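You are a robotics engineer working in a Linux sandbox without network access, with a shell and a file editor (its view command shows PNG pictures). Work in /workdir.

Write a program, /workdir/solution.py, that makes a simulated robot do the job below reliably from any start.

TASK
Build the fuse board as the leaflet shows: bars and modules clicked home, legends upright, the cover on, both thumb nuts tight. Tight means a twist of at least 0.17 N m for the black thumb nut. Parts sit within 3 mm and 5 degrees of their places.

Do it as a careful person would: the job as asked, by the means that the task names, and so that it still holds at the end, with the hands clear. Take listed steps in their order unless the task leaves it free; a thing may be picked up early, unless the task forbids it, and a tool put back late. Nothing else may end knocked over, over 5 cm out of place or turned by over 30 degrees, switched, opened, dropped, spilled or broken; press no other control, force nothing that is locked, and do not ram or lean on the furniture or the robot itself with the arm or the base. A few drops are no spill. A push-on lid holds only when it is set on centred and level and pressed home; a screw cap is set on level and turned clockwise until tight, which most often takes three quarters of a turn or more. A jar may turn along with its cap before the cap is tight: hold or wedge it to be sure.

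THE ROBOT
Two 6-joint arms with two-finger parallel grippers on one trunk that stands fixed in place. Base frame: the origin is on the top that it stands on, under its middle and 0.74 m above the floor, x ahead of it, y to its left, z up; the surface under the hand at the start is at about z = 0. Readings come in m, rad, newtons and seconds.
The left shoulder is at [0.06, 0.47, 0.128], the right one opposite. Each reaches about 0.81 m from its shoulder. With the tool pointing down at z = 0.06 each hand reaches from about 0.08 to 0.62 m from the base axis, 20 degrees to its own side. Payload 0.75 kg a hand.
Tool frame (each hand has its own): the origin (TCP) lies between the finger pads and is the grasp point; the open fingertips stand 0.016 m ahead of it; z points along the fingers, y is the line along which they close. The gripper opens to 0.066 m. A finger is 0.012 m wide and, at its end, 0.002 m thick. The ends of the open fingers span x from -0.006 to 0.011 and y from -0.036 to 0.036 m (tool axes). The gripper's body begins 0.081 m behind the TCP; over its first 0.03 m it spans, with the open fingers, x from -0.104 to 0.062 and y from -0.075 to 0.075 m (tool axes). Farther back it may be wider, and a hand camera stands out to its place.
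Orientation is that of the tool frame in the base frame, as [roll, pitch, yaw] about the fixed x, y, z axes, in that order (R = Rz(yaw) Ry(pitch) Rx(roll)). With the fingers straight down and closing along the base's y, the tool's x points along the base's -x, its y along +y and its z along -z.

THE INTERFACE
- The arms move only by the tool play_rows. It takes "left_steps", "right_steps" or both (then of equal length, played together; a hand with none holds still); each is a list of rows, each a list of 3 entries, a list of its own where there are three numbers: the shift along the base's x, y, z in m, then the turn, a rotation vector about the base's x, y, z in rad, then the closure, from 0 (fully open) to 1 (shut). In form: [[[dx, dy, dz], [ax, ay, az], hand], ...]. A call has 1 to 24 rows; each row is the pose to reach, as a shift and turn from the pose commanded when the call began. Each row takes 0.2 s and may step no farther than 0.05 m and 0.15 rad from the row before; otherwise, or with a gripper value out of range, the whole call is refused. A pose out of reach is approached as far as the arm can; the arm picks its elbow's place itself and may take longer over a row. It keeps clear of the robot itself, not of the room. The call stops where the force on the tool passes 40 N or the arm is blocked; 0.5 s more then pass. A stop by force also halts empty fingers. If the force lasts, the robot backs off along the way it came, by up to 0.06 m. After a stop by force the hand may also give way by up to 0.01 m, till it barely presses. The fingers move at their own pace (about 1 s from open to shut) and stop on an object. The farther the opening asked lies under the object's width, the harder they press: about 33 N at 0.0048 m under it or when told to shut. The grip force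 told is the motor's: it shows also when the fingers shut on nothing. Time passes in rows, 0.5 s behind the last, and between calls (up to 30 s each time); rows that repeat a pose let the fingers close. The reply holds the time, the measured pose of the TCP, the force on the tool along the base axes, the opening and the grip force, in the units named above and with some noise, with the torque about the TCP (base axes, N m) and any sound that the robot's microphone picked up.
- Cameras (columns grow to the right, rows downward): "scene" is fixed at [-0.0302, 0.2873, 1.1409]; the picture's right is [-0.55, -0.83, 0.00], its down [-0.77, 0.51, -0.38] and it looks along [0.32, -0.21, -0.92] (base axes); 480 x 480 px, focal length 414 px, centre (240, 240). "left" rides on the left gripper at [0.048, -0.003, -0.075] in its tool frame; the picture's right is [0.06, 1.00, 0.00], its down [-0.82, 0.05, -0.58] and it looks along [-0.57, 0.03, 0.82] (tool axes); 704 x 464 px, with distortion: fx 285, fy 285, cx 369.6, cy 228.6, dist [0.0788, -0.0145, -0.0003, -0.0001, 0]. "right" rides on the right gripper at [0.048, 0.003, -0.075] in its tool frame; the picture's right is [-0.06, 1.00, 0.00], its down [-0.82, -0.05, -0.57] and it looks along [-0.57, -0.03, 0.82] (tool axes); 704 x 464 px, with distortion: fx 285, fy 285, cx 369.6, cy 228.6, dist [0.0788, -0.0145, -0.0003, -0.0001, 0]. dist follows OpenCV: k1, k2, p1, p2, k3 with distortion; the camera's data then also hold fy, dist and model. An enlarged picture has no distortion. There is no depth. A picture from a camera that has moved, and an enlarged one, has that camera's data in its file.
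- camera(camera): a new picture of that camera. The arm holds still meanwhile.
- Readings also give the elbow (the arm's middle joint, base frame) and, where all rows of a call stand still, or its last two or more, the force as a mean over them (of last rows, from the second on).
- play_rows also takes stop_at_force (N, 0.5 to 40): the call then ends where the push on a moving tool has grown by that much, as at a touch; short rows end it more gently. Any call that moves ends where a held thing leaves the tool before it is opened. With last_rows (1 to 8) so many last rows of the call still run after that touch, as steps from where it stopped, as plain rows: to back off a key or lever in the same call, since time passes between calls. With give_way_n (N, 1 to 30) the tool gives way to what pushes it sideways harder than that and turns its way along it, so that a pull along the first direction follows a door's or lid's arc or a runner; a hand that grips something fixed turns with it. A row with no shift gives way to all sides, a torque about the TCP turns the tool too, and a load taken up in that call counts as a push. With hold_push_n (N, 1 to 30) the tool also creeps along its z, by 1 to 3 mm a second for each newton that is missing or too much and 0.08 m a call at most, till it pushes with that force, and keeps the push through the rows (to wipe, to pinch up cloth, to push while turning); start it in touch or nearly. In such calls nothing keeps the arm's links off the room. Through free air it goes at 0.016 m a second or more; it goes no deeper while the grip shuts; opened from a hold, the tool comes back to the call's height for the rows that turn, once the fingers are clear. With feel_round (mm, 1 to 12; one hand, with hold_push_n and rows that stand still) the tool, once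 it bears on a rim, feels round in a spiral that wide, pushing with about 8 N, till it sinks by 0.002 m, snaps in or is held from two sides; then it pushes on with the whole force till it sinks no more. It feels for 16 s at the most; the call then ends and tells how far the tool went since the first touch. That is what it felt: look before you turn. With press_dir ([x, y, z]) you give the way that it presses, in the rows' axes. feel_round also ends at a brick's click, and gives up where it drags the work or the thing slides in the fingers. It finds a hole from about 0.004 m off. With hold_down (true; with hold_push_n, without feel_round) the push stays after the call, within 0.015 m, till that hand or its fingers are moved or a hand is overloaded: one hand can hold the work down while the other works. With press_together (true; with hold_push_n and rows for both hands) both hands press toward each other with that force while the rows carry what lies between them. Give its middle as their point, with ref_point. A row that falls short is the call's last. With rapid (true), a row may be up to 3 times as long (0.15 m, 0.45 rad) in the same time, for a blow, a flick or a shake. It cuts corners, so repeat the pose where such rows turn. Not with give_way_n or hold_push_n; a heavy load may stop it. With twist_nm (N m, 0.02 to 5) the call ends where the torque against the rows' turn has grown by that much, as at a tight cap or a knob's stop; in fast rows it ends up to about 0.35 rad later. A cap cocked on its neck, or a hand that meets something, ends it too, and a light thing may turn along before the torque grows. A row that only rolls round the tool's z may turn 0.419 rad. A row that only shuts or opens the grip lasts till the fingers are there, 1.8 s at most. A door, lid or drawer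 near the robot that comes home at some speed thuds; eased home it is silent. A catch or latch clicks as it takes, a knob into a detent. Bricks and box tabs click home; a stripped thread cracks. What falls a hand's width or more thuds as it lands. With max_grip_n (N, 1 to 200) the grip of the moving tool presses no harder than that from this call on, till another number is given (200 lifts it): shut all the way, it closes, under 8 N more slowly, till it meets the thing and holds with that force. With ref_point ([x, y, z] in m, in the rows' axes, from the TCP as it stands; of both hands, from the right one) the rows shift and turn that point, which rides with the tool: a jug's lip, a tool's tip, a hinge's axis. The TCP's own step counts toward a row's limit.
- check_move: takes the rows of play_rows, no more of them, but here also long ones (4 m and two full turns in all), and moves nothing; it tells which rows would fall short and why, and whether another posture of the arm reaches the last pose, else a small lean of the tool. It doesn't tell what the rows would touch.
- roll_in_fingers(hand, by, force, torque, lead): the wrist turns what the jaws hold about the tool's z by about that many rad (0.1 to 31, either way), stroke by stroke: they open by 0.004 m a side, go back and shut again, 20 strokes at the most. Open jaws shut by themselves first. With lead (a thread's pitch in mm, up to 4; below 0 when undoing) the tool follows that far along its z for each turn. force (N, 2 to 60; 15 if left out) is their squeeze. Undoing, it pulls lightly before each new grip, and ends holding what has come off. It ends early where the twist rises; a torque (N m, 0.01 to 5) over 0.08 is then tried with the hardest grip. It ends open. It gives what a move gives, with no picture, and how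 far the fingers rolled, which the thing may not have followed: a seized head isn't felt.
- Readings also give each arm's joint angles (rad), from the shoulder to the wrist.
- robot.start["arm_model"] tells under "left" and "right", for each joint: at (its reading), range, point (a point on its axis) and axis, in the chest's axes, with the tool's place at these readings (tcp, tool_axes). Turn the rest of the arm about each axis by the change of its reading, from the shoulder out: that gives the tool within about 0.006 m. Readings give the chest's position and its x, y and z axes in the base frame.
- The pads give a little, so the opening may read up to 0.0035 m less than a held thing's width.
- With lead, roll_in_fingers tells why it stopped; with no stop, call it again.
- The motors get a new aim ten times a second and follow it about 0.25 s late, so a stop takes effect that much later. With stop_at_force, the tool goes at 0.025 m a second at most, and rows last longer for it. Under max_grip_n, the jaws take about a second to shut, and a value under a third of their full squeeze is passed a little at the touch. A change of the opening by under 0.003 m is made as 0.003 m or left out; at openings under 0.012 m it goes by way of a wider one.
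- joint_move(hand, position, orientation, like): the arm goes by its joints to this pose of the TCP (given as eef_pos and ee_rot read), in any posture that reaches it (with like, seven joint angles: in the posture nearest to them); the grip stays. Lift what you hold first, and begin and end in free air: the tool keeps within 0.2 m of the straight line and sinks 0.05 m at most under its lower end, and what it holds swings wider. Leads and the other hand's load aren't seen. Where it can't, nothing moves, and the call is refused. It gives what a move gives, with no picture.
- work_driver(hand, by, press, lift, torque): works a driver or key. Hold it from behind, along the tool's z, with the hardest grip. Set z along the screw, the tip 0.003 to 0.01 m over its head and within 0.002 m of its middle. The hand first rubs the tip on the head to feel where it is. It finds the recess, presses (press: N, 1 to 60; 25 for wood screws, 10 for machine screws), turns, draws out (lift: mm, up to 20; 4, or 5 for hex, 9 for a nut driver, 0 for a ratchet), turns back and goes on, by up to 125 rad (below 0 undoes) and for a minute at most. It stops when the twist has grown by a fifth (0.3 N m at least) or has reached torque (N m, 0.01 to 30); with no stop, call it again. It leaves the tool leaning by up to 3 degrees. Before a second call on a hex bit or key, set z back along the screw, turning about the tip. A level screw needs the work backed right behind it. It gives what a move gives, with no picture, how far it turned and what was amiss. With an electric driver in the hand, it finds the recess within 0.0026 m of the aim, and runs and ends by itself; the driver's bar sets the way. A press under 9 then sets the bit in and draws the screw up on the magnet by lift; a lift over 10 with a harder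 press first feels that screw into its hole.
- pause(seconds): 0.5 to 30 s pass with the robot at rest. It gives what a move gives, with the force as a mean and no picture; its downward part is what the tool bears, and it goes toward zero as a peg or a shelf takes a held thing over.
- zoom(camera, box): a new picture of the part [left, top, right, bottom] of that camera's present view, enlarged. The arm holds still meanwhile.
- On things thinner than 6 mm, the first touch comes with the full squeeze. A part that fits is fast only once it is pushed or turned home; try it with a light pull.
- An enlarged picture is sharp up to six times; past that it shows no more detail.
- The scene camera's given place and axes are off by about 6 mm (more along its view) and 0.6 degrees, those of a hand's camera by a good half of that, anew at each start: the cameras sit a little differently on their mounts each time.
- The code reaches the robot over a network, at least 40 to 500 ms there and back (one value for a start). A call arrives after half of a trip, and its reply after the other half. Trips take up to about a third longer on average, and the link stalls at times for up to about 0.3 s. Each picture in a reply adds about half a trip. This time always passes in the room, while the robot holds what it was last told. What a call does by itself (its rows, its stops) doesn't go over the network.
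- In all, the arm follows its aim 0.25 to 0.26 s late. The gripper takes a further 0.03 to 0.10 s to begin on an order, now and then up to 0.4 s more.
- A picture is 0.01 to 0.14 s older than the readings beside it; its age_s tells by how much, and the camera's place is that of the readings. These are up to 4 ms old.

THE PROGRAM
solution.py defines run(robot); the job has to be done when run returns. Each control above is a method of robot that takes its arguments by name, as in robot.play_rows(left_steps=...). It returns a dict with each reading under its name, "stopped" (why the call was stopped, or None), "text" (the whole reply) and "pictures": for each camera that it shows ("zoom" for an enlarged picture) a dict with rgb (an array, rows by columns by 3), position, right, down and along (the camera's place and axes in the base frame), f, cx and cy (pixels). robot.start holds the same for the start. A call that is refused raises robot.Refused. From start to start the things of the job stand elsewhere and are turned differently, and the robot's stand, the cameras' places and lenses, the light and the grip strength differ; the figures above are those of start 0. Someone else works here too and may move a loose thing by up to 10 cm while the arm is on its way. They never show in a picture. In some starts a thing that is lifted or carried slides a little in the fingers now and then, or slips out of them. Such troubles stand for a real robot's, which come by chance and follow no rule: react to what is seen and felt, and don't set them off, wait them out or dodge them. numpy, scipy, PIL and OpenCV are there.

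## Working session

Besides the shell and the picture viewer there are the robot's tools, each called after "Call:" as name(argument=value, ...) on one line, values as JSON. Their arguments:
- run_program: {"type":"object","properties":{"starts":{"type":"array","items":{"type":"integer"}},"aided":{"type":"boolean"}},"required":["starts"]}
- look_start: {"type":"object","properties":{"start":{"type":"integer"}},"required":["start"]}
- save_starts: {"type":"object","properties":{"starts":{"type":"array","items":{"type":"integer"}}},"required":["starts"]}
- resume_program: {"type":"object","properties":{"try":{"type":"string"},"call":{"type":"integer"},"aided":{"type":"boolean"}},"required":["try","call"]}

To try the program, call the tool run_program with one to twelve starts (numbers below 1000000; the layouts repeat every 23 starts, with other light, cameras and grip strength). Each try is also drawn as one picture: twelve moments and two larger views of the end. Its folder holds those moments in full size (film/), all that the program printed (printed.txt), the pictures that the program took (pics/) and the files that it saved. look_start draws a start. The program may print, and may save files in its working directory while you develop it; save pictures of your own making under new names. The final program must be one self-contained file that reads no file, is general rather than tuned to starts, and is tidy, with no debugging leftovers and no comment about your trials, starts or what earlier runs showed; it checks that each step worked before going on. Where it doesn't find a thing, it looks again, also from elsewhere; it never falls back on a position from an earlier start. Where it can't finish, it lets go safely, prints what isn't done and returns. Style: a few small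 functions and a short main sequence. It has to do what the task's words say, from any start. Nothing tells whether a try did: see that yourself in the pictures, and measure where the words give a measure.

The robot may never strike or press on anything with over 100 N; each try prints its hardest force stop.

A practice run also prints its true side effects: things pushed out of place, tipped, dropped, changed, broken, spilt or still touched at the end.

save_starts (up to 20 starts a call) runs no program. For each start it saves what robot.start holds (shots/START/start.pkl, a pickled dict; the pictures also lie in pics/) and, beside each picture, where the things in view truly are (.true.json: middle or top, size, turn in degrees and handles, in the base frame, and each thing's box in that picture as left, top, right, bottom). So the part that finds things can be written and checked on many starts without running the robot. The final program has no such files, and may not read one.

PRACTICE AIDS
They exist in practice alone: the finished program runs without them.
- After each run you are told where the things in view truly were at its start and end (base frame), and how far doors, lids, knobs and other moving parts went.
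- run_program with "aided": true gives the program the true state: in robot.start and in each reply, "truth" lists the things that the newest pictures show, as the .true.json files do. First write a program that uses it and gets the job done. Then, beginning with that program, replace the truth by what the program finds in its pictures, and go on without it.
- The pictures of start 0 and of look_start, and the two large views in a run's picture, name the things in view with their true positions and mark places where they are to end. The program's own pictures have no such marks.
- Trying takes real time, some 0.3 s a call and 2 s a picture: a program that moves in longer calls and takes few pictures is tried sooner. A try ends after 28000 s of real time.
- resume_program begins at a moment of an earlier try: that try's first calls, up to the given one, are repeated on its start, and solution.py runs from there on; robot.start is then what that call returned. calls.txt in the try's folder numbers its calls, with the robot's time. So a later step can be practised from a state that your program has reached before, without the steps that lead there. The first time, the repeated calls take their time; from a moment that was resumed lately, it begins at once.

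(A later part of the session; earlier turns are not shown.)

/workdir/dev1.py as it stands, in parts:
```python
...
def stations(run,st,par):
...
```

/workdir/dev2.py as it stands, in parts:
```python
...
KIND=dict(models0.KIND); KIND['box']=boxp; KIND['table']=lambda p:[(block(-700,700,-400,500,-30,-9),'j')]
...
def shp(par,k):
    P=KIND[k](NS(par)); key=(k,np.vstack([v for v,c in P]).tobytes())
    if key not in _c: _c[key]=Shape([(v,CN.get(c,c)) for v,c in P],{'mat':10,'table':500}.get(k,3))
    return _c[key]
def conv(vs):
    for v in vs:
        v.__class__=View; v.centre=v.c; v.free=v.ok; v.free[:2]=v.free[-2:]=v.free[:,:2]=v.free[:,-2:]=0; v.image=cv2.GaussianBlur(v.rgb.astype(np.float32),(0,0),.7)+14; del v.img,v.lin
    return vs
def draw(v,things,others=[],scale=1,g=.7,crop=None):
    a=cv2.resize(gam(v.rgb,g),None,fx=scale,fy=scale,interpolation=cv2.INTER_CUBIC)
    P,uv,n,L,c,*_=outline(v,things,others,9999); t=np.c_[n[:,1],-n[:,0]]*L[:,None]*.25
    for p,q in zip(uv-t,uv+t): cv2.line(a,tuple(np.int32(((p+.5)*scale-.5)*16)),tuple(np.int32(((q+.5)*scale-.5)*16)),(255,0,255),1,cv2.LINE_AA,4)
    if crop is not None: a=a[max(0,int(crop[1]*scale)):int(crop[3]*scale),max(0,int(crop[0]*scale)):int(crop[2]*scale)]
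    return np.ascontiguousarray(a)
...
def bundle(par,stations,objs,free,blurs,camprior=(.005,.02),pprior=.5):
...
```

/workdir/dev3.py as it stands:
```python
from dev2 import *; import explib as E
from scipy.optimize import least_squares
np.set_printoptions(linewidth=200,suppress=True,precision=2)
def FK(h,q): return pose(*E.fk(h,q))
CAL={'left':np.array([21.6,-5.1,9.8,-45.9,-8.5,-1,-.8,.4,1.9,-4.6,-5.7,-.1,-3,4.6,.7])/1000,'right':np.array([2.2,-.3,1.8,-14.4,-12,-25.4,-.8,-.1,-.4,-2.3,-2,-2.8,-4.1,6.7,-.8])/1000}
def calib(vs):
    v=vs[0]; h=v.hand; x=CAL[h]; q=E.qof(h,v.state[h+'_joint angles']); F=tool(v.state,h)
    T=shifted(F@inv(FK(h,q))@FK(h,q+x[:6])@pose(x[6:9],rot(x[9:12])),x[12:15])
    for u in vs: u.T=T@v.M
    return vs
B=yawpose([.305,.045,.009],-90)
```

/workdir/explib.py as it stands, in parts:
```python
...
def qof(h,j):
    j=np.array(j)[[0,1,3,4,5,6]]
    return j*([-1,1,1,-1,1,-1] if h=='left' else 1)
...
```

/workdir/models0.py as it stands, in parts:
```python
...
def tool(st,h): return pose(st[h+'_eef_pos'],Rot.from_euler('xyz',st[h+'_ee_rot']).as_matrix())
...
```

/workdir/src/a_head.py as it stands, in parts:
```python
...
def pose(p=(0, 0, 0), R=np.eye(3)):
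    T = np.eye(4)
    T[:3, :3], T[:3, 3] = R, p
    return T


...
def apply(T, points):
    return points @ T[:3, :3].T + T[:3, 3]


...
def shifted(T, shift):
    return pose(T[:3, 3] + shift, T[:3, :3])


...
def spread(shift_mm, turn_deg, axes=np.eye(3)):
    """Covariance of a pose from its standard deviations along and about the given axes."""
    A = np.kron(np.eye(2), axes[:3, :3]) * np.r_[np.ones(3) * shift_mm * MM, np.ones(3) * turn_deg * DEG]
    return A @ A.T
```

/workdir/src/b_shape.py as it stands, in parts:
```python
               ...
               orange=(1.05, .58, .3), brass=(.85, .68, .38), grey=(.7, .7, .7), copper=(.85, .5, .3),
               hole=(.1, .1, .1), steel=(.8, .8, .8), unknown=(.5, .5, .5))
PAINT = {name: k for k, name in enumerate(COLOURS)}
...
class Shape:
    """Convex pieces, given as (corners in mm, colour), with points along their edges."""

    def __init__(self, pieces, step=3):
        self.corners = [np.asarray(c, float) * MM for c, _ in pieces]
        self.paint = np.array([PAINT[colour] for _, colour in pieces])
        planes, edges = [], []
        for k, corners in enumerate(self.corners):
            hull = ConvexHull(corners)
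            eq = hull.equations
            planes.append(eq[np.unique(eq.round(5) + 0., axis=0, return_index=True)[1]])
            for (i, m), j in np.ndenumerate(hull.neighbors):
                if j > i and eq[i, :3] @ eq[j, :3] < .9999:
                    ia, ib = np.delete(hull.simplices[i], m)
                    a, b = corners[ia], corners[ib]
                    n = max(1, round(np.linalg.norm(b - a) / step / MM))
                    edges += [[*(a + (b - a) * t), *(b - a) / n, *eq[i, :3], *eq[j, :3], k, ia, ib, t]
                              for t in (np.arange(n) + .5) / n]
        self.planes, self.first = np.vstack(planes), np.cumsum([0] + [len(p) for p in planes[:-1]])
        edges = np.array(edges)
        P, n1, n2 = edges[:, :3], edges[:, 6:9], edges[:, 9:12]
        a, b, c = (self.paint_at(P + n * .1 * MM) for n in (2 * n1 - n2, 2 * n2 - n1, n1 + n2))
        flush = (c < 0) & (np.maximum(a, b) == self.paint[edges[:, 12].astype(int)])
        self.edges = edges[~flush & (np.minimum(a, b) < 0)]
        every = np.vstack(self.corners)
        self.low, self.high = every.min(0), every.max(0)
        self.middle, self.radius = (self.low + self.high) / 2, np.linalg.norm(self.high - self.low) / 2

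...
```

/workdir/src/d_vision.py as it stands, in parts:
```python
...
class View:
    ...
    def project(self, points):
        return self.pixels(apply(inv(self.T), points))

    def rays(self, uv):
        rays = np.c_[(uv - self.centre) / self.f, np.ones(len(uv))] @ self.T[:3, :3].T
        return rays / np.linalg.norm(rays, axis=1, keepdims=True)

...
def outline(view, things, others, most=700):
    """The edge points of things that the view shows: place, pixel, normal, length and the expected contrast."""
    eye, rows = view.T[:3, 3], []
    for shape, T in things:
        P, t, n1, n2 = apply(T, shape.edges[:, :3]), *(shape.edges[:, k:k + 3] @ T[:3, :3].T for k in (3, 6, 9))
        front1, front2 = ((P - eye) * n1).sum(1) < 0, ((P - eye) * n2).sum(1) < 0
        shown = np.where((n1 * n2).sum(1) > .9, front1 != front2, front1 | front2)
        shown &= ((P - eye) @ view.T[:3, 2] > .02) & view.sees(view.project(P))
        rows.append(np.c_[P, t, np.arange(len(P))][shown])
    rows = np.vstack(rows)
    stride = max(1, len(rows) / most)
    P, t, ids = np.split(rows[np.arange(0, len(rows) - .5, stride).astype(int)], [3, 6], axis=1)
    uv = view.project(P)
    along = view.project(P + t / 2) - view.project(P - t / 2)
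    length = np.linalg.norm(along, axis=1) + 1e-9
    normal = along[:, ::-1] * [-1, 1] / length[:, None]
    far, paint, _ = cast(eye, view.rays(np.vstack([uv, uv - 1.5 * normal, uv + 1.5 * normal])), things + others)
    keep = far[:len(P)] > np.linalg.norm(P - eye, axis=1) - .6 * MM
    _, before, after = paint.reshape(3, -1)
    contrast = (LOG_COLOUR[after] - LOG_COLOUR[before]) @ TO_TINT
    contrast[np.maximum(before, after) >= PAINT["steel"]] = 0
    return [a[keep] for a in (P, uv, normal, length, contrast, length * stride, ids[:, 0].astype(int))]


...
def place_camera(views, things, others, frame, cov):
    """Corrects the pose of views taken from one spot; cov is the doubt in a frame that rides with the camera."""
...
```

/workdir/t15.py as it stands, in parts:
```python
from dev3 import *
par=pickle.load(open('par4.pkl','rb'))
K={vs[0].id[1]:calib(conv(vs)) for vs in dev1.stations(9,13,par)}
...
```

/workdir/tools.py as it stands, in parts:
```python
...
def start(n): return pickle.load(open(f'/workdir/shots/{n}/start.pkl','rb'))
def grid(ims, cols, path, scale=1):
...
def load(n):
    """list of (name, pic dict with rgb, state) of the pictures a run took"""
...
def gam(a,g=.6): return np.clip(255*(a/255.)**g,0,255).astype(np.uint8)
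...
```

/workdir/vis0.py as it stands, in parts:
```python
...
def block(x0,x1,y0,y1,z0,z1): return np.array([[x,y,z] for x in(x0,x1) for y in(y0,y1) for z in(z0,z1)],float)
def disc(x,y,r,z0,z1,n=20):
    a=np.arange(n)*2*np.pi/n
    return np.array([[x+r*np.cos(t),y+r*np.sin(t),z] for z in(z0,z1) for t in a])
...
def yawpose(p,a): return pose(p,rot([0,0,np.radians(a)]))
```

View /workdir/v/a.png

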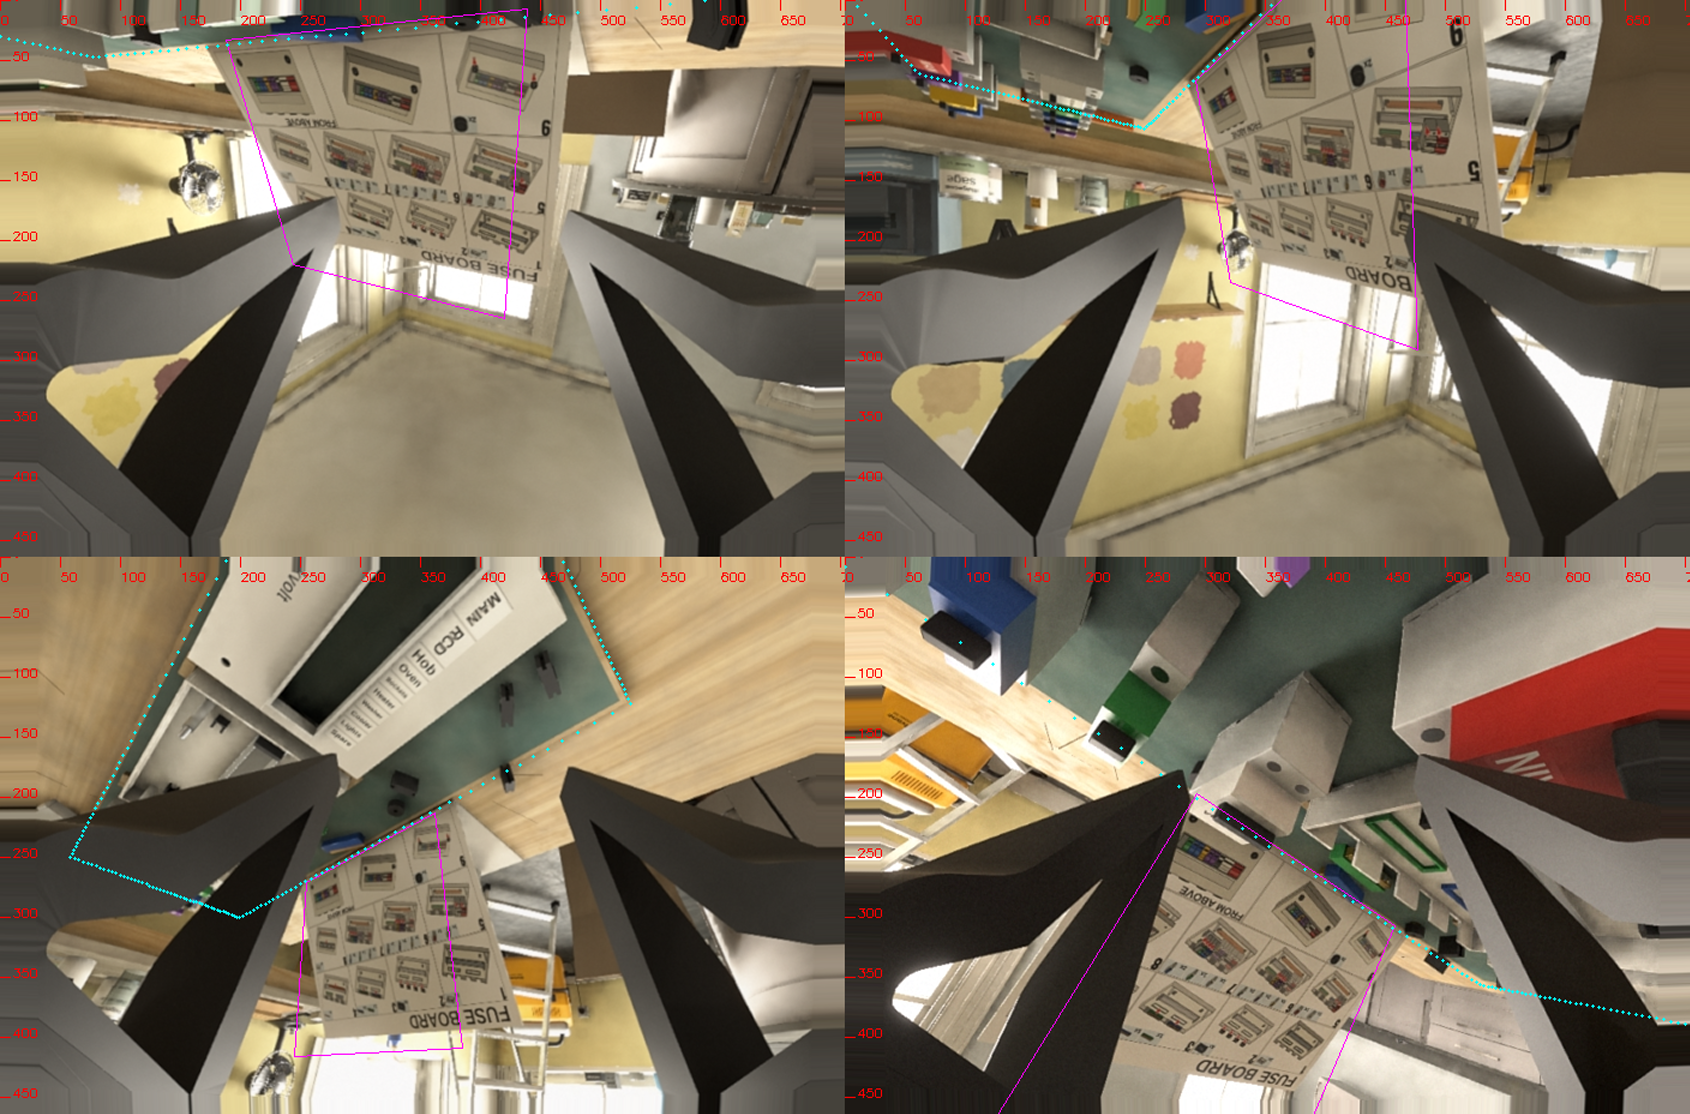

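```bash
cd /workdir; export OMP_NUM_THREADS=1; cat > t16.py <<'E'
from dev3 import *
par=pickle.load(open('par4.pkl','rb')); par.update(px=112.3,py=-72.1,vwy=0,vwa=109,vwb=23.5,voa=112,vob=26.5,vr=3.6,nh=11.5,ni=3.2,vt=2,mz=.5,hx=112,hy=-72)
K={vs[0].id[1]:calib(conv(vs)) for vs in dev1.stations(9,13,par)}
def tri(obs):
    A=0;b=0
    for i,uv in obs:
        v=K[i][0]; d=v.rays(np.array([uv],float))[0]; P=np.eye(3)-np.outer(d,d); A=A+P; b=b+P@v.T[:3,3]
    return np.linalg.solve(A,b)*1000
print(tri([(80,(267,401)),(68,(345,217))]),tri([(80,(437,394)),(65,(457,242)),(116,(380,443))]),tri([(80,(256,269)),(65,(173,36)),(68,(292,69))]),tri([(80,(375,213)),(65,(472,8)),(116,(462,314))]))
def cover(p):
    o=[]
    for s in(1,-1):
        o+=[(m(block(p.vwa,p.vx,-p.vy,p.vy,0,p.vz),s),'w'),(block(-p.vwa,p.vwa,p.vwy+s*p.vwb,s*p.vy,p.vz-p.vt,p.vz),'w'),(block(-p.vwa,p.vwa,s*(p.vy-3),s*p.vy,0,p.vz-p.vt),'w'),
            (m(block(p.vwa,p.voa,p.vwy-p.vob,p.vwy+p.vob,p.vz,p.vh),s),'w'),(block(-p.vwa,p.vwa,p.vwy+s*p.vwb,p.vwy+s*p.vob,p.vz,p.vh),'w'),
            (disc(s*p.hx,p.hy,p.vr,p.vz,p.vz+.3),'h')]
    return o
KIND['cover']=cover
KIND['mat']=lambda p:[(block(p.mx0,p.mx1,p.my0,p.my1,-9,-p.mz),'j'),(block(p.mx0+p.mb,p.mx1-p.mb,p.my0+p.mb,p.my1-p.mb,-p.mz,0),'m')]
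C=yawpose([.305-.003,.345+.0046,.009],-90); oth=[(shp(par,'mat'),B),(shp(par,'table'),B),(shp(par,'box'),B)]
ids=(42,46,49,53,56,60)
for i in ids:
    vs=K[i]; F=vs[0].T@inv(vs[0].M)
    _,cov,sh=place_camera(vs,[(shp(par,'cover'),C)],oth,F,spread(3,.7)); print(i,'%.2f'%sh,gap(F,_)/np.repeat([MM,DEG],3))
objs=[['cover',C,FIX],['mat',B,FIX],['table',B,FIX]]
bundle(par,[(K[i],[0,2]) for i in ids],objs[:1]+[objs[2]]*2,'vy vz vwy vwa vwb voa vob vh vr hx hy vt'.split(),[3,2,2,1.5,1.5,1,1,.7,.7,.5,.5],pprior=1)
grid([lab(draw(K[i][1],[(shp(par,'cover'),C)]),i) for i in ids],3,'v/a.png',.9)
N=yawpose([.475-.003,.17+.0046,.009],0)
for i in (71,74):
    vs=K[i]; F=vs[0].T@inv(vs[0].M)
    _,cov,sh=place_camera(vs,[(shp(par,'box'),B)],oth[:2],F,spread(1.5,.3))
N,cov,sh=fit(K[71]+K[74],[(shp(par,'nut'),N)],oth,N,spread([4,4,.01],[.01,.01,10])); print(N[:3,3]*1000,sh)
objs=[['nut',N,FLAT],['box',B,FIX],['table',B,FIX]]
bundle(par,[(K[i],[0,1,2]) for i in (71,74)],objs,'nr nh ni'.split(),[3,2,2,1.5,1.5,1,1,.7,.7,.5,.5],pprior=1)
ids=[i for i in K if i<=60 or 71<=i<=114]
bundle(par,[(K[i][:1],[0,1,2]) for i in ids],[['mat',B,FIX],['box',B,FIX],['table',B,FIX]],'mx0 mx1 my0 my1 mb px py pz tz'.split(),[4,4,3,3,2,2,1.5,1.5,1,1,.7],pprior=2,camprior=(.001,.003))
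grid([lab(draw(K[i][-1],[(shp(par,'nut'),objs[0][1]),(shp(par,'mat'),B),(shp(par,'box'),B)]),i) for i in (71,74,80,78,96,114)],3,'v/b.png',.9)
pickle.dump(par,open('par5.pkl','wb'))
E
python t16.py
```

```text
[ 671.79 -172.43  254.68] [663.52 261.19 261.74] [ 524.18 -141.99   -1.51] [532.33 246.26   4.12]
42 0.48 [-4.12 -1.96  0.79  0.4  -0.29  0.23]
46 0.60 [ 1.4   3.29  3.5  -0.78 -0.11 -0.15]
49 0.53 [ 2.82 -0.72  2.42 -0.09  0.41 -0.37]
53 0.50 [-3.09 -3.21  0.7   0.39 -0.22  0.52]
56 0.53 [-1.59 -0.67  1.86 -0.16 -0.41 -0.02]
60 0.59 [-0.95  0.31  3.21 -0.24  0.31 -0.11]
rms 0.187 weight 1916
vy=94.70 vz=34.69(0.18) vwy=-0.22 vwa=108.93 vwb=23.12 voa=112.11 vob=26.27 vh=47.96(0.20) vr=4.21 hx=111.93 hy=-70.01(0.11) vt=0.83
[474.15 179.37   9.  ] 0.08264925602926916
rms 0.255 weight 567
nr=11.35(0.13) nh=15.74(0.26) ni=4.06(0.19)
rms 0.245 weight 13269
mx0=-444.37(0.39) mx1=450.60(1.94) my0=-114.00 my1=203.49 mb=0.03 px=111.95 py=-70.12 pz=60.39(0.16) tz=74.01(0.22)
```

View /workdir/v/a.png

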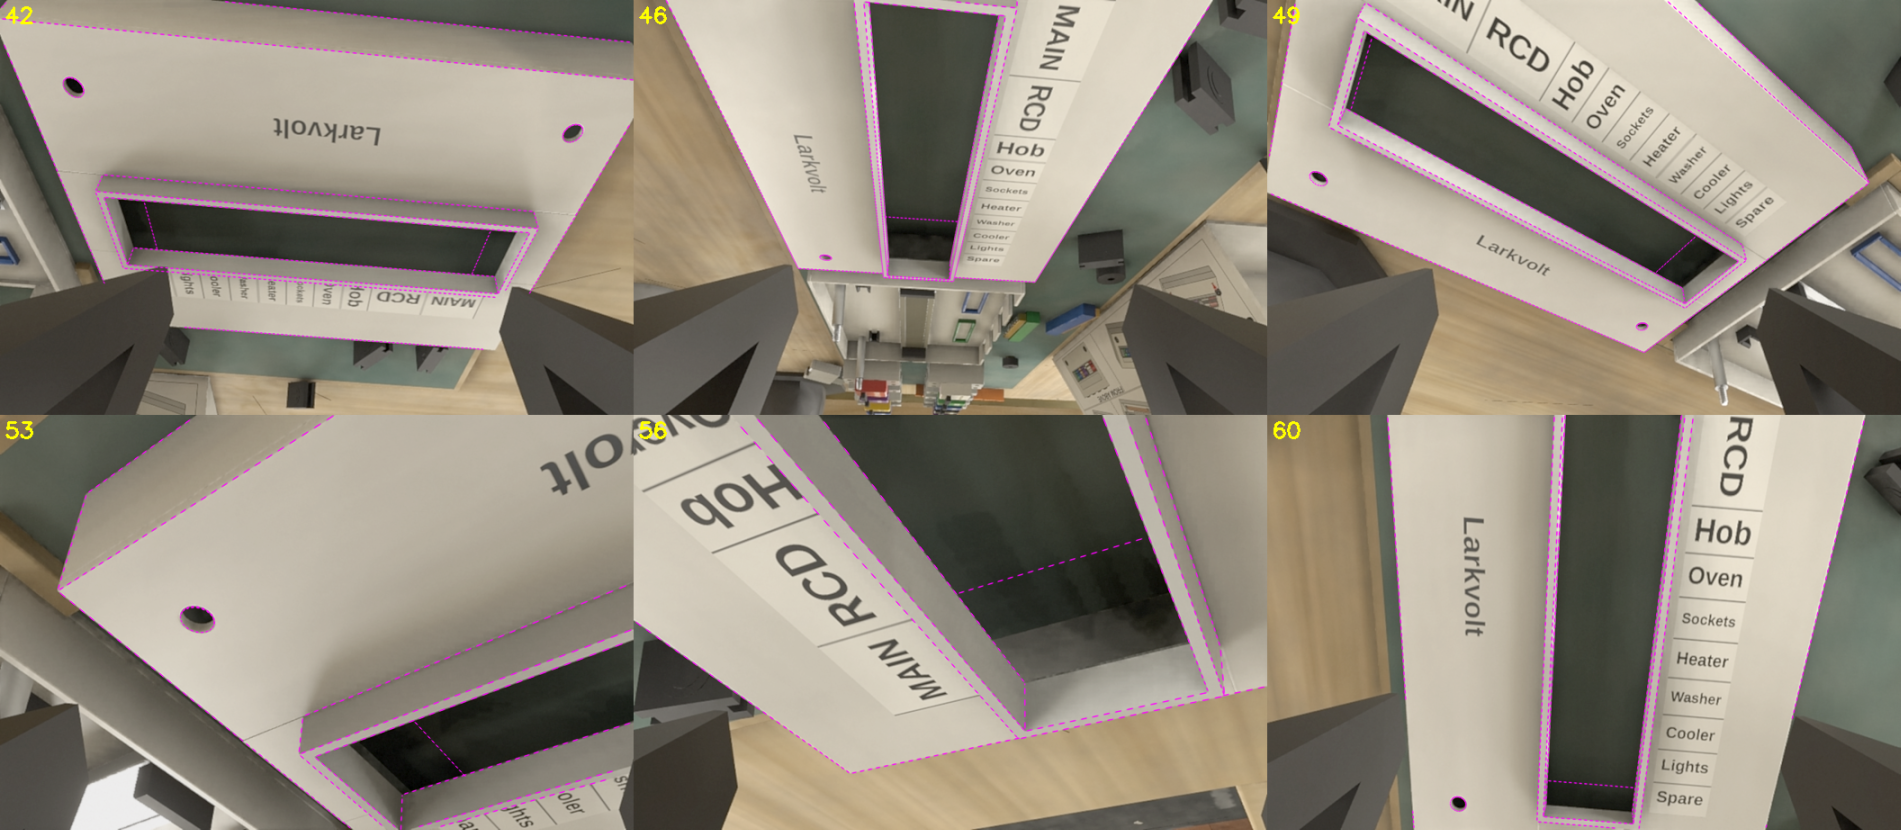

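View /workdir/v/b.png

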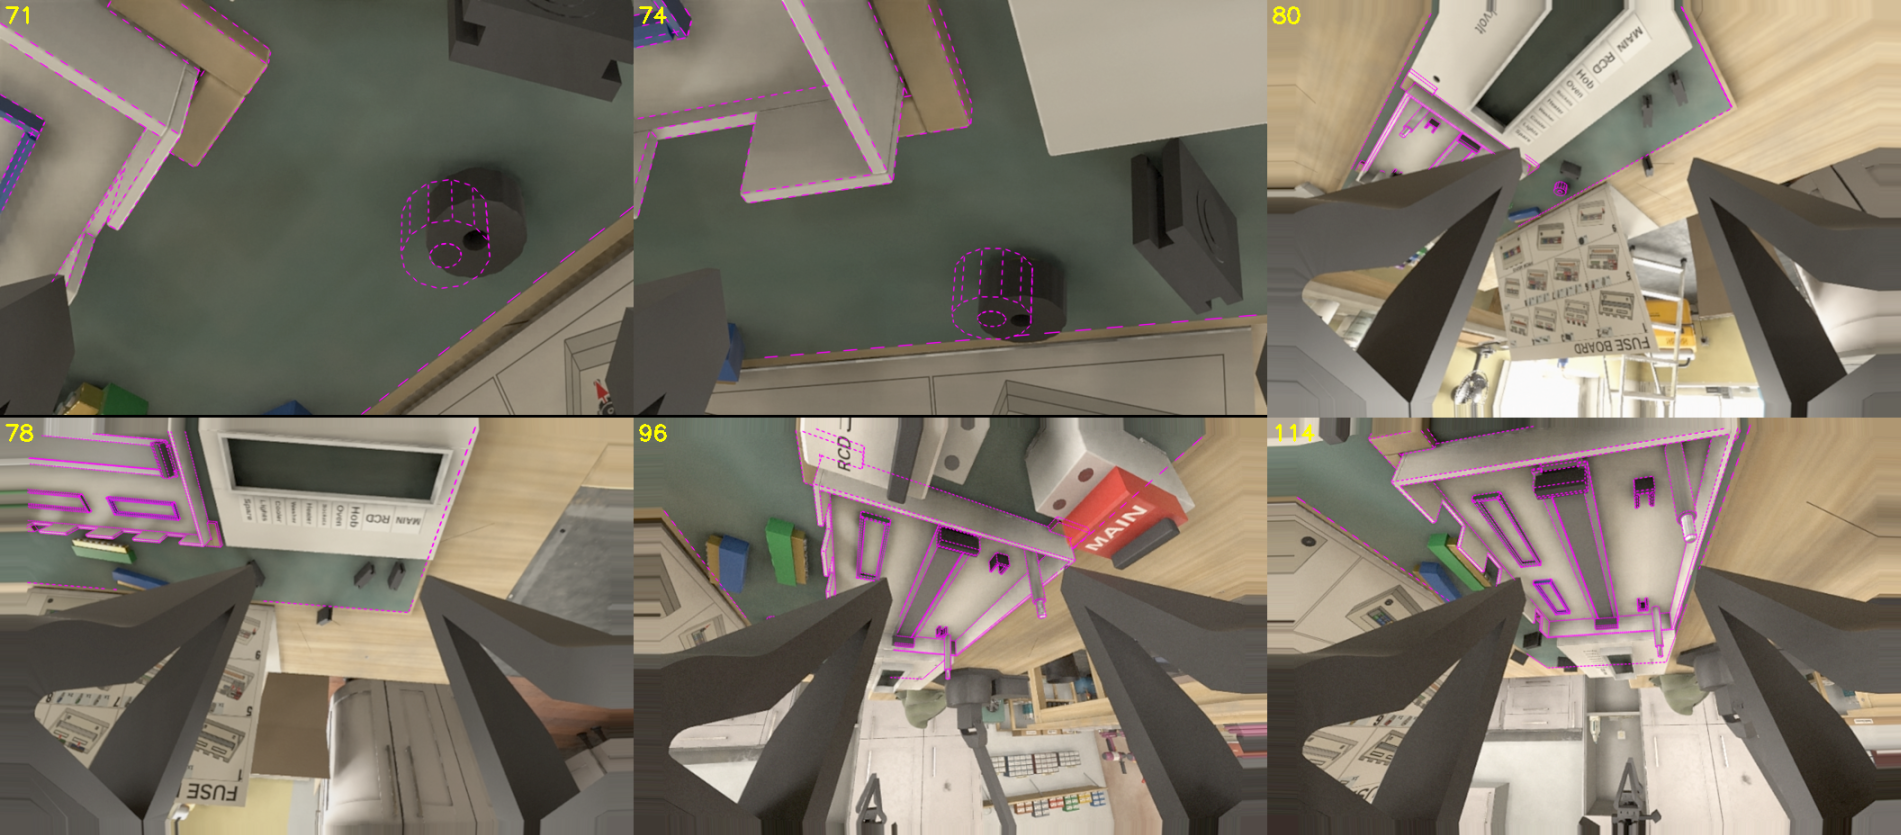

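```bash
cd /workdir; export OMP_NUM_THREADS=1; cat > t17.py <<'E'
from dev3 import *
par=pickle.load(open('par5.pkl','rb')); par.update(nr=12,nh=12,ni=3.2)
K={vs[0].id[1]:calib(conv(vs)) for vs in dev1.stations(9,13,par)}
oth=[(shp(par,'mat'),B),(shp(par,'table'),B),(shp(par,'box'),B)]
for i in (71,74):
    vs=K[i]; F=vs[0].T@inv(vs[0].M)
    _,cov,sh=place_camera(vs,[(shp(par,'box'),B)],oth[:2],F,spread(1.5,.3))
N=yawpose([.474,.187,.009],0)
N,cov,sh=fit(K[71]+K[74],[(shp(par,'nut'),N)],oth,N,spread([4,4,.01],[.01,.01,10])); print(N[:3,3]*1000,sh)
objs=[['nut',N,FLAT],['box',B,FIX],['table',B,FIX]]
bundle(par,[(K[i],[0,1,2]) for i in (71,74)],objs,'nr nh ni'.split(),[4,3,2,2,1.5,1.5,1,1,.7,.7,.5,.5],pprior=1)
grid([lab(draw(K[i][-1],[(shp(par,'nut'),objs[0][1])],scale=2,crop=(400,150,704,420)),i) for i in (71,74)],3,'v/a.png',1)
# busbar
K2={vs[1].id:conv(vs) for vs in dev1.stations(5,20,par)+dev1.stations(7,13,par) if len(vs)>1}
O=[o for o in pickle.load(open('parts0.pkl','rb')) if o[1]=='busbar']; par.update(uz=0,uz2=1.5,uo=0); S=[]
for i,k,T in O:
    F=T@pose([0,0,.012]); F2,cov,s=fit(K2[i],[(shp(par,'busbar'),T)],oth[:2],F,spread(5,4)); print(i,s); S.append([k,F2@pose([0,0,-.012]),FREE])
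bundle(par,[(K2[o[0]],[i,len(S)]) for i,o in enumerate(O)],S+[['table',B,FIX]],'ub uh uw uy2 uz uz2 ut'.split(),[2,2,1.5,1.5,1,1,.7,.7,.5,.5],camprior=(1e-7,1e-7))
grid([lab(draw(K2[o[0]][1],[(shp(par,'busbar'),s[1])]),o[0]) for o,s in zip(O,S)],3,'v/b.png',.8)
E
python t17.py
```

```text
[477.29 188.4    9.  ] 0.17301490000748446
rms 0.256 weight 647
nr=12.63 nh=15.67(0.13) ni=3.32
(5, 112) 0.5097124007456674
(5, 115) 0.5190254511399252
(5, 120) 0.5105853711521056
(7, 131) 0.5780956089856133
(7, 135) 0.21511359009869283
rms 0.222 weight 1161
ub=3.04 uh=23.21(0.21) uw=2.81 uy2=21.59 uz=-1.25(0.13) uz2=0.91(0.11) ut=18.01
```

View /workdir/v/a.png

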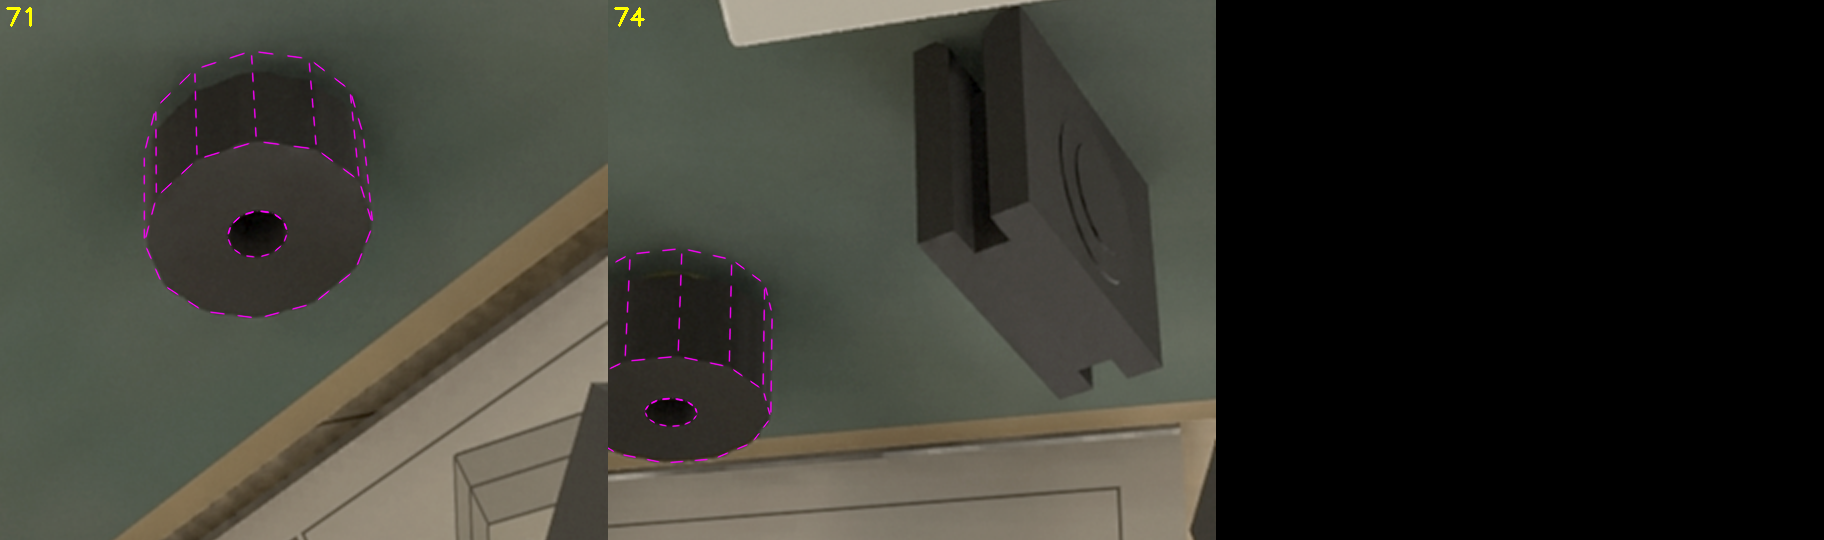

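```bash
cd /workdir; export OMP_NUM_THREADS=1; cat > t18.py <<'E'
from dev3 import *
par=pickle.load(open('par5.pkl','rb'))
K={vs[0].id[1]:calib(conv(vs)) for vs in dev1.stations(7,13,par)}
print([(k,len(v)) for k,v in K.items()][:8])
def toolT(st,h):
    x=CAL[h]; q=E.qof(h,st[h+'_joint angles']); F=tool(st,h)
    return shifted(F@inv(FK(h,q))@FK(h,q+x[:6])@pose(x[6:9],rot(x[9:12])),x[12:15])
def rect(v,T,ax,xr,zr,s=2.6):
    A,Z_=np.meshgrid(np.arange(xr[0],xr[1],1/s),np.arange(zr[1],zr[0],-1/s))
    P=np.dstack([A,A*0,Z_]) if ax==0 else np.dstack([A*0,A,Z_])
    uv=v.project(apply(T,P*MM)).astype(np.float32); a=cv2.remap(gam(v.rgb,.55),uv[...,0],uv[...,1],cv2.INTER_CUBIC)
    for x in range(xr[0],xr[1],20): a[::5,int((x-xr[0])*s)]=(255,0,0); cv2.putText(a,str(x),(int((x-xr[0])*s)+1,12),0,.4,(0,0,255),1)
    for z in range(zr[0]+20,zr[1],20): a[int((zr[1]-z)*s),::5]=(255,0,0); cv2.putText(a,str(z),(1,int((zr[1]-z)*s)-1),0,.4,(0,0,255),1)
    return a
ks=list(K)[:5]; out=[]
for k,ax in ((ks[0],0),(ks[2],1),(ks[4],0)):
    v=K[k][0]; out.append(rect(v,toolT(v.state,'left'),ax,(-120,120),(-260,40)))
grid(out,3,'v/a.png',1)
E
python t18.py
```

```text
[(5, 2), (8, 2), (11, 3), (16, 2), (19, 3), (28, 2), (31, 2), (34, 2)]
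```

View /workdir/v/a.png

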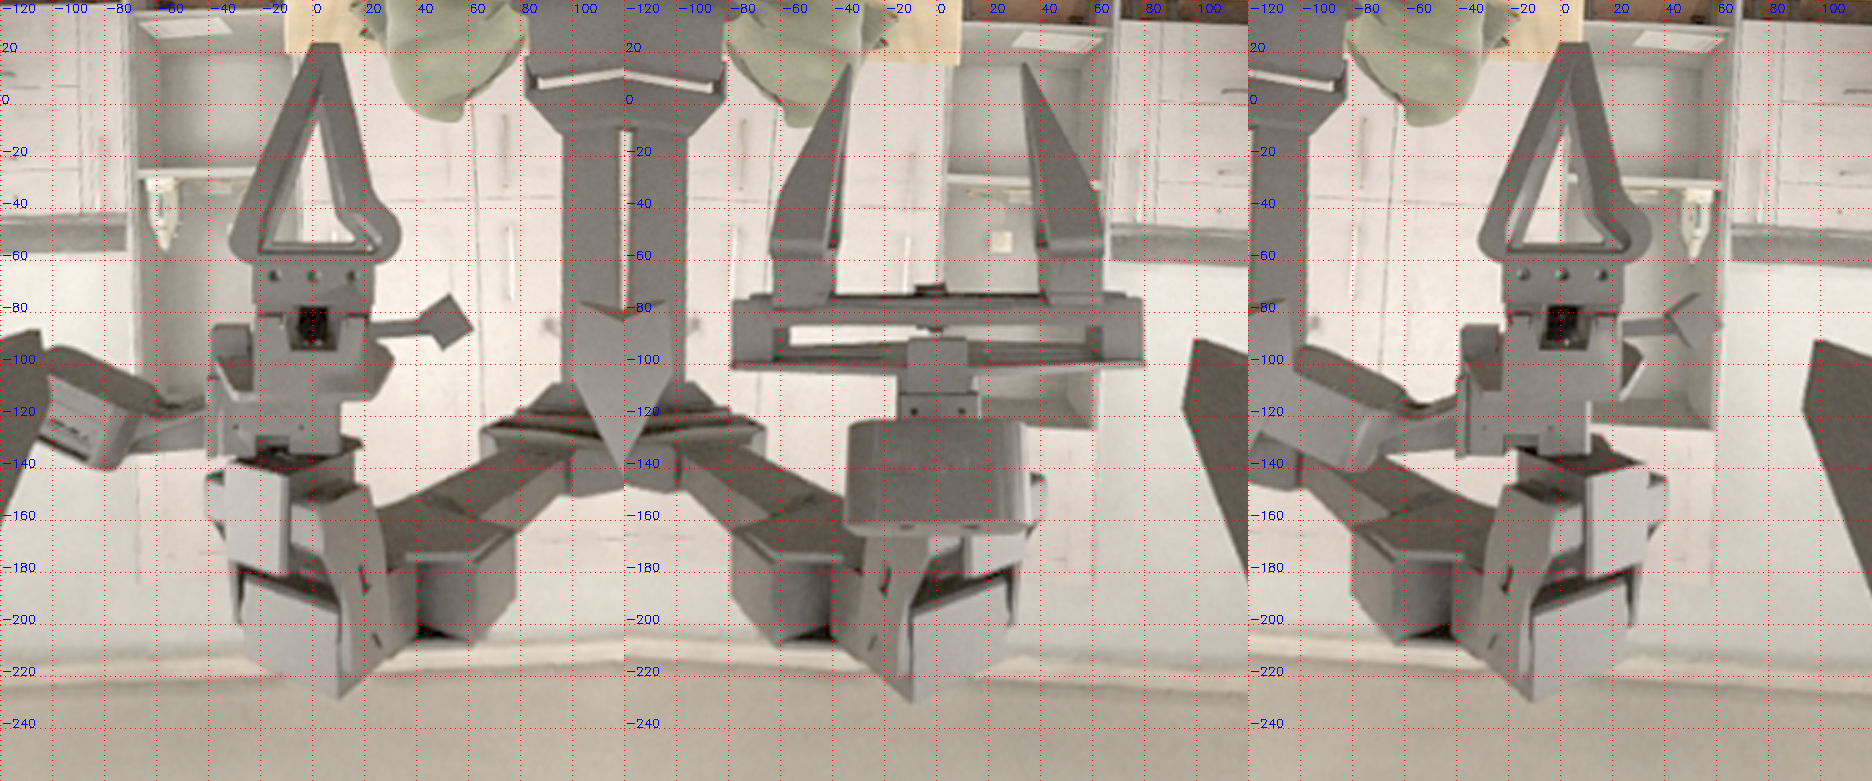

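```bash
cd /workdir; export OMP_NUM_THREADS=1; python - <<'E'
s=open('src/b_shape.py').read()
s=s.replace('''    def __init__(self, pieces, step=3):
''','''    def __init__(self, pieces, step=3, crease=.85):
        self.crease = crease
''').replace('''    """Convex pieces, given as (corners in mm, colour), with points along their edges."""''','''    """Convex pieces, given as (corners in mm, colour), with points along their edges.

    An edge between faces whose normals agree better than crease shows only as a silhouette.
    """''')
open('src/b_shape.py','w').write(s)
s=open('src/d_vision.py').read()
s=s.replace("(n1 * n2).sum(1) > .9,","(n1 * n2).sum(1) > shape.crease,")
open('src/d_vision.py','w').write(s)
E
cat > src/c_models.py <<'E'

def block(x0, x1, y0, y1, z0, z1):
    return np.array(list(itertools.product((x0, x1), (y0, y1), (z0, z1))), float)


def disc(x, y, radius, z0, z1, sides=12):
    turns = np.arange(sides) * 2 * np.pi / sides
    return np.array([[x + radius * np.cos(a), y + radius * np.sin(a), z] for a in turns for z in (z0, z1)])


def loft(*sections):
    """The corners of a piece with the given level sections, each as x0, x1, y0, y1, z."""
    return np.array([[x, y, z] for x0, x1, y0, y1, z in sections for x in (x0, x1) for y in (y0, y1)], float)


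def mirrored(axis, *pieces):
    return [(corners * (1 - flip * axis), colour) for corners, colour in pieces for flip in (0, 2)]


def socket(x, colour):
    walls = mirrored(Y, (loft((-41.5, 41.5, 7.5, 10.5, 3), (-41.5, 41.5, 7.5, 10.5, 6.5), (-41.5, 41.5, 9, 10.5, 8)), colour))
    walls += mirrored(X, (loft((38.5, 41.5, -10.5, 10.5, 3), (38.5, 41.5, -10.5, 10.5, 6.5), (40, 41.5, -10.5, 10.5, 8)), colour))
    return [(corners + [x, 61, 0], colour) for corners, _ in walls]


def box_shape():
    jaws = mirrored(Y, (loft((80, 90.6, 3.6, 6.6, 3), (80, 90.6, 3.6, 6.6, 13.5), (80, 90.6, 5.1, 6.6, 15)), "black"))
    clip = jaws + [(loft((90.6, 94.6, -6.6, 6.6, 3), (90.6, 94.6, -6.6, 6.6, 13.5), (92.1, 94.6, -6.6, 6.6, 15)), "black")]
    half = [(block(132, 135, -92, 92, 3, 29), "white"), (block(43.1, 76.9, 92, 95, 7, 29), "white"),
            (block(103.1, 135, 92, 95, 7, 29), "white"), (disc(112, -70, 5, 3, 60.5), "white"),
            (disc(112, -70, 3, 60.5, 74), "steel"), *((corners - 52 * Y, colour) for corners, colour in clip),
            (loft((108.5, 118, -16, 16, 15), (108.5, 118, -16, 16, 26), (111, 118, -16, 16, 28)), "black"),
            *mirrored(Y, (block(112.6, 146.5, 95.9, 106.5, 0, 6), "wood"), (block(135.9, 146.5, 72.6, 95.9, 0, 6), "wood"))]
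    return Shape([(block(-135, 135, -95, 95, 0, 3), "white"), (block(-135, 135, -95, -92, 3, 29), "white"),
                  (block(-135, 135, 92, 95, 3, 7), "white"), (block(-16.9, 16.9, 92, 95, 7, 29), "white"),
                  (block(-119.6, 119.6, -11.5, 11.5, 3, 13), "steel"),
                  *mirrored(Y, (block(-119.6, 119.6, 11.5, 17.5, 14, 15), "steel")),
                  *mirrored(X, *half), *socket(-58, "blue"), *socket(58, "green")])


def module_shape(colour, ways):
    w, lever = 9 * ways - .25, 9 * ways - 2.6
    pieces = [(block(-w, w, -41, 41, 6, 50), "white"), (block(-w, w, -22.5, 22.5, 50, 68), colour),
              *mirrored(Y, (loft((1.5 - w, w - 1.5, 19.5, 41, 0), (-w, w, 18, 41, 1.5), (-w, w, 18, 41, 6)), "white"))]
    if colour != "grey":
        pieces += [(block(-lever, lever, -14, -7, 68, 76), "white" if colour == "black" else "black")]
        pieces += [(disc(x, y, 3.5, 50, 50.2, 8), "screw") for x in ((0,), (-9, 9))[ways - 1] for y in (-32, 32)]
    return Shape(pieces)


def bar_shape(colour):
    return Shape([(loft((-37, 37, -6, 6, 0), (-38, 38, -7, 7, 1), (-38, 38, -7, 7, 16)), colour),
                  (block(-34, 34, -4.2, 4.2, 16, 24), "brass")])


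def fingers(opening, grow=0.):
    """Both fingers in the tool frame, each larger by grow on its free sides."""
    def piece(*sections):
        return loft(*((x0 - grow, x1 + grow, y0, y1 + grow, z) for x0, x1, y0, y1, z in sections)) + opening / MM / 2 * Y
    return mirrored(Y, (piece((-1, 9.3, 0, 1.3, 16 + grow / 2), (-9.7, 15, 2, 15.4, -14)), "black"),
                    (piece((-9.7, 15, 2, 15.4, -14), (-22, 21, 4, 27, -40)), "black"),
                    (piece((-24, 26, 4, 27, -40), (-28, 30, 5, 30, -54), (-22, 22, 5, 30, -80)), "black"))


PALM = [(corners, "black") for corners in (block(-24, 24, -79, 79, -110, -76), block(-45, 36, -24, 24, -142, -78),
                                           block(20, 65, -14, 14, -99, -69), block(-107, -45, -27, 27, -145, -91),
                                           block(-40, 40, -40, 40, -232, -135))]
FINGERTIPS = Shape(fingers(66 * MM)[:2], 1, crease=-1)
BOX = box_shape()
MAT = Shape([(block(-450, 450, -114, 209.5, -9, -.3), "wood"), (block(-444, 444, -108, 203.5, -.3, 0), "mat")], 10)
TABLE = Shape([(block(-900, 700, -400, 500, -30, -9), "wood")], 500)
LEAFLET = Shape([(loft((-212, 212, 220, 400, -9), (-212, 212, 358, 364, 256)), "paper")], 500)
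TRUNK = Shape([(disc(0, 0, 52, 0, 70), "black"), (disc(0, 0, 30, 0, 900), "black"),
               *mirrored(Y, (disc(60, 470, 105, 0, 40), "black"), (disc(60, 470, 65, 0, 170), "black"))], 500)
GROMMET = Shape([*mirrored(Y, (loft((-17, 17, 3, 6, 0), (-17, 17, 2, 6, 2), (-17, 17, 2, 6, 25)), "black")),
                 (block(-12.5, 12.5, -2, 2, 4, 24.5), "hole"), (block(-12.5, 12.5, -2, 2, 24.5, 25), "black")], 2)
BUSBAR = Shape([(block(-90, 90, -3, 3, 0, 24), "orange"),
                *((block(x - 2.8, x + 2.8, 3, 22, 0, 1.5), "copper") for x in range(-72, 73, 18))])
COVER = Shape([*mirrored(Y, (block(-135, 135, 92, 95, 0, 32), "white"), (block(-135, 135, 23, 95, 32, 35), "white"),
                         (block(-112, 112, 23, 26, 35, 47.5), "white")),
               *mirrored(X, (block(132, 135, -92, 92, 0, 32), "white"), (block(109, 135, -23, 23, 32, 35), "white"),
                         (block(109, 112, -23, 23, 35, 47.5), "white"), (disc(112, -70, 4.2, 35, 35.2), "hole"))])
NUT = Shape([(disc(0, 0, 12.6, 4, 16), "black"), (disc(0, 0, 8, 0, 4), "black"), (disc(0, 0, 3.3, 16, 16.2), "hole")], 2)
E
sed -i 's/hole=(.1, .1, .1), steel=(.8, .8, .8), unknown/hole=(.1, .1, .1), screw=(.35, .35, .35), steel=(.8, .8, .8), paper=(.8, .8, .8), unknown/' src/b_shape.py
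cat > dev4.py <<'E'
from tools import *
import time
for f in sorted(glob.glob('/workdir/src/[a-y]_*.py')): exec(compile(open(f).read(),f,'exec'))
np.set_printoptions(linewidth=200,suppress=True,precision=2)
def draw(v,things,others=[],scale=1,g=.7,crop=None,col=(255,0,255),a=None):
    if a is None: a=cv2.resize(gam(v.rgb,g),None,fx=scale,fy=scale,interpolation=cv2.INTER_CUBIC)
    if things:
        P,uv,n,L,c,*_=outline(v,things,others,9999); t=np.c_[n[:,1],-n[:,0]]*np.minimum(L,30)[:,None]*.25
        for p,q in zip(uv-t,uv+t): cv2.line(a,tuple(np.int32(((p+.5)*scale-.5)*16)),tuple(np.int32(((q+.5)*scale-.5)*16)),col,1,cv2.LINE_AA,4)
    if crop is not None: a=a[max(0,int(crop[1]*scale)):int(crop[3]*scale),max(0,int(crop[0]*scale)):int(crop[2]*scale)]
    return np.ascontiguousarray(a)
U=np.repeat([MM,DEG],3)
E
python -c "
from dev4 import *
print(len(BOX.planes),len(BOX.edges),len(COVER.edges),len(GROMMET.edges))
for n in range(0,23,4):
    for c in ('left','right'):
        p=start(n)['pictures'][c]; print(n,c,p['f'],p['cx'],p['cy'],p['rgb'].shape,p.get('fy'),p['dist'],[k for k in p if k not in('rgb','f','cx','cy','dist','fy','position','right','down','along')])
"
```

```text
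294 4602 2126 344
0 left 285.0 369.6 228.6 (464, 704, 3) 285.0 [ 0.08 -0.01 -0.   -0.    0.  ] ['model', 'age_s']
0 right 285.0 369.6 228.6 (464, 704, 3) 285.0 [ 0.08 -0.01 -0.   -0.    0.  ] ['model', 'age_s']
4 left 285.0 369.6 228.6 (464, 704, 3) 285.0 [ 0.08 -0.01 -0.   -0.    0.  ] ['model', 'age_s']
4 right 285.0 369.6 228.6 (464, 704, 3) 285.0 [ 0.08 -0.01 -0.   -0.    0.  ] ['model', 'age_s']
8 left 285.0 369.6 228.6 (464, 704, 3) 285.0 [ 0.08 -0.01 -0.   -0.    0.  ] ['model', 'age_s']
8 right 285.0 369.6 228.6 (464, 704, 3) 285.0 [ 0.08 -0.01 -0.   -0.    0.  ] ['model', 'age_s']
12 left 285.0 369.6 228.6 (464, 704, 3) 285.0 [ 0.08 -0.01 -0.   -0.    0.  ] ['model', 'age_s']
12 right 285.0 369.6 228.6 (464, 704, 3) 285.0 [ 0.08 -0.01 -0.   -0.    0.  ] ['model', 'age_s']
16 left 285.0 369.6 228.6 (464, 704, 3) 285.0 [ 0.08 -0.01 -0.   -0.    0.  ] ['model', 'age_s']
16 right 285.0 369.6 228.6 (464, 704, 3) 285.0 [ 0.08 -0.01 -0.   -0.    0.  ] ['model', 'age_s']
20 left 285.0 369.6 228.6 (464, 704, 3) 285.0 [ 0.08 -0.01 -0.   -0.    0.  ] ['model', 'age_s']
20 right 285.0 369.6 228.6 (464, 704, 3) 285.0 [ 0.08 -0.01 -0.   -0.    0.  ] ['model', 'age_s']
```

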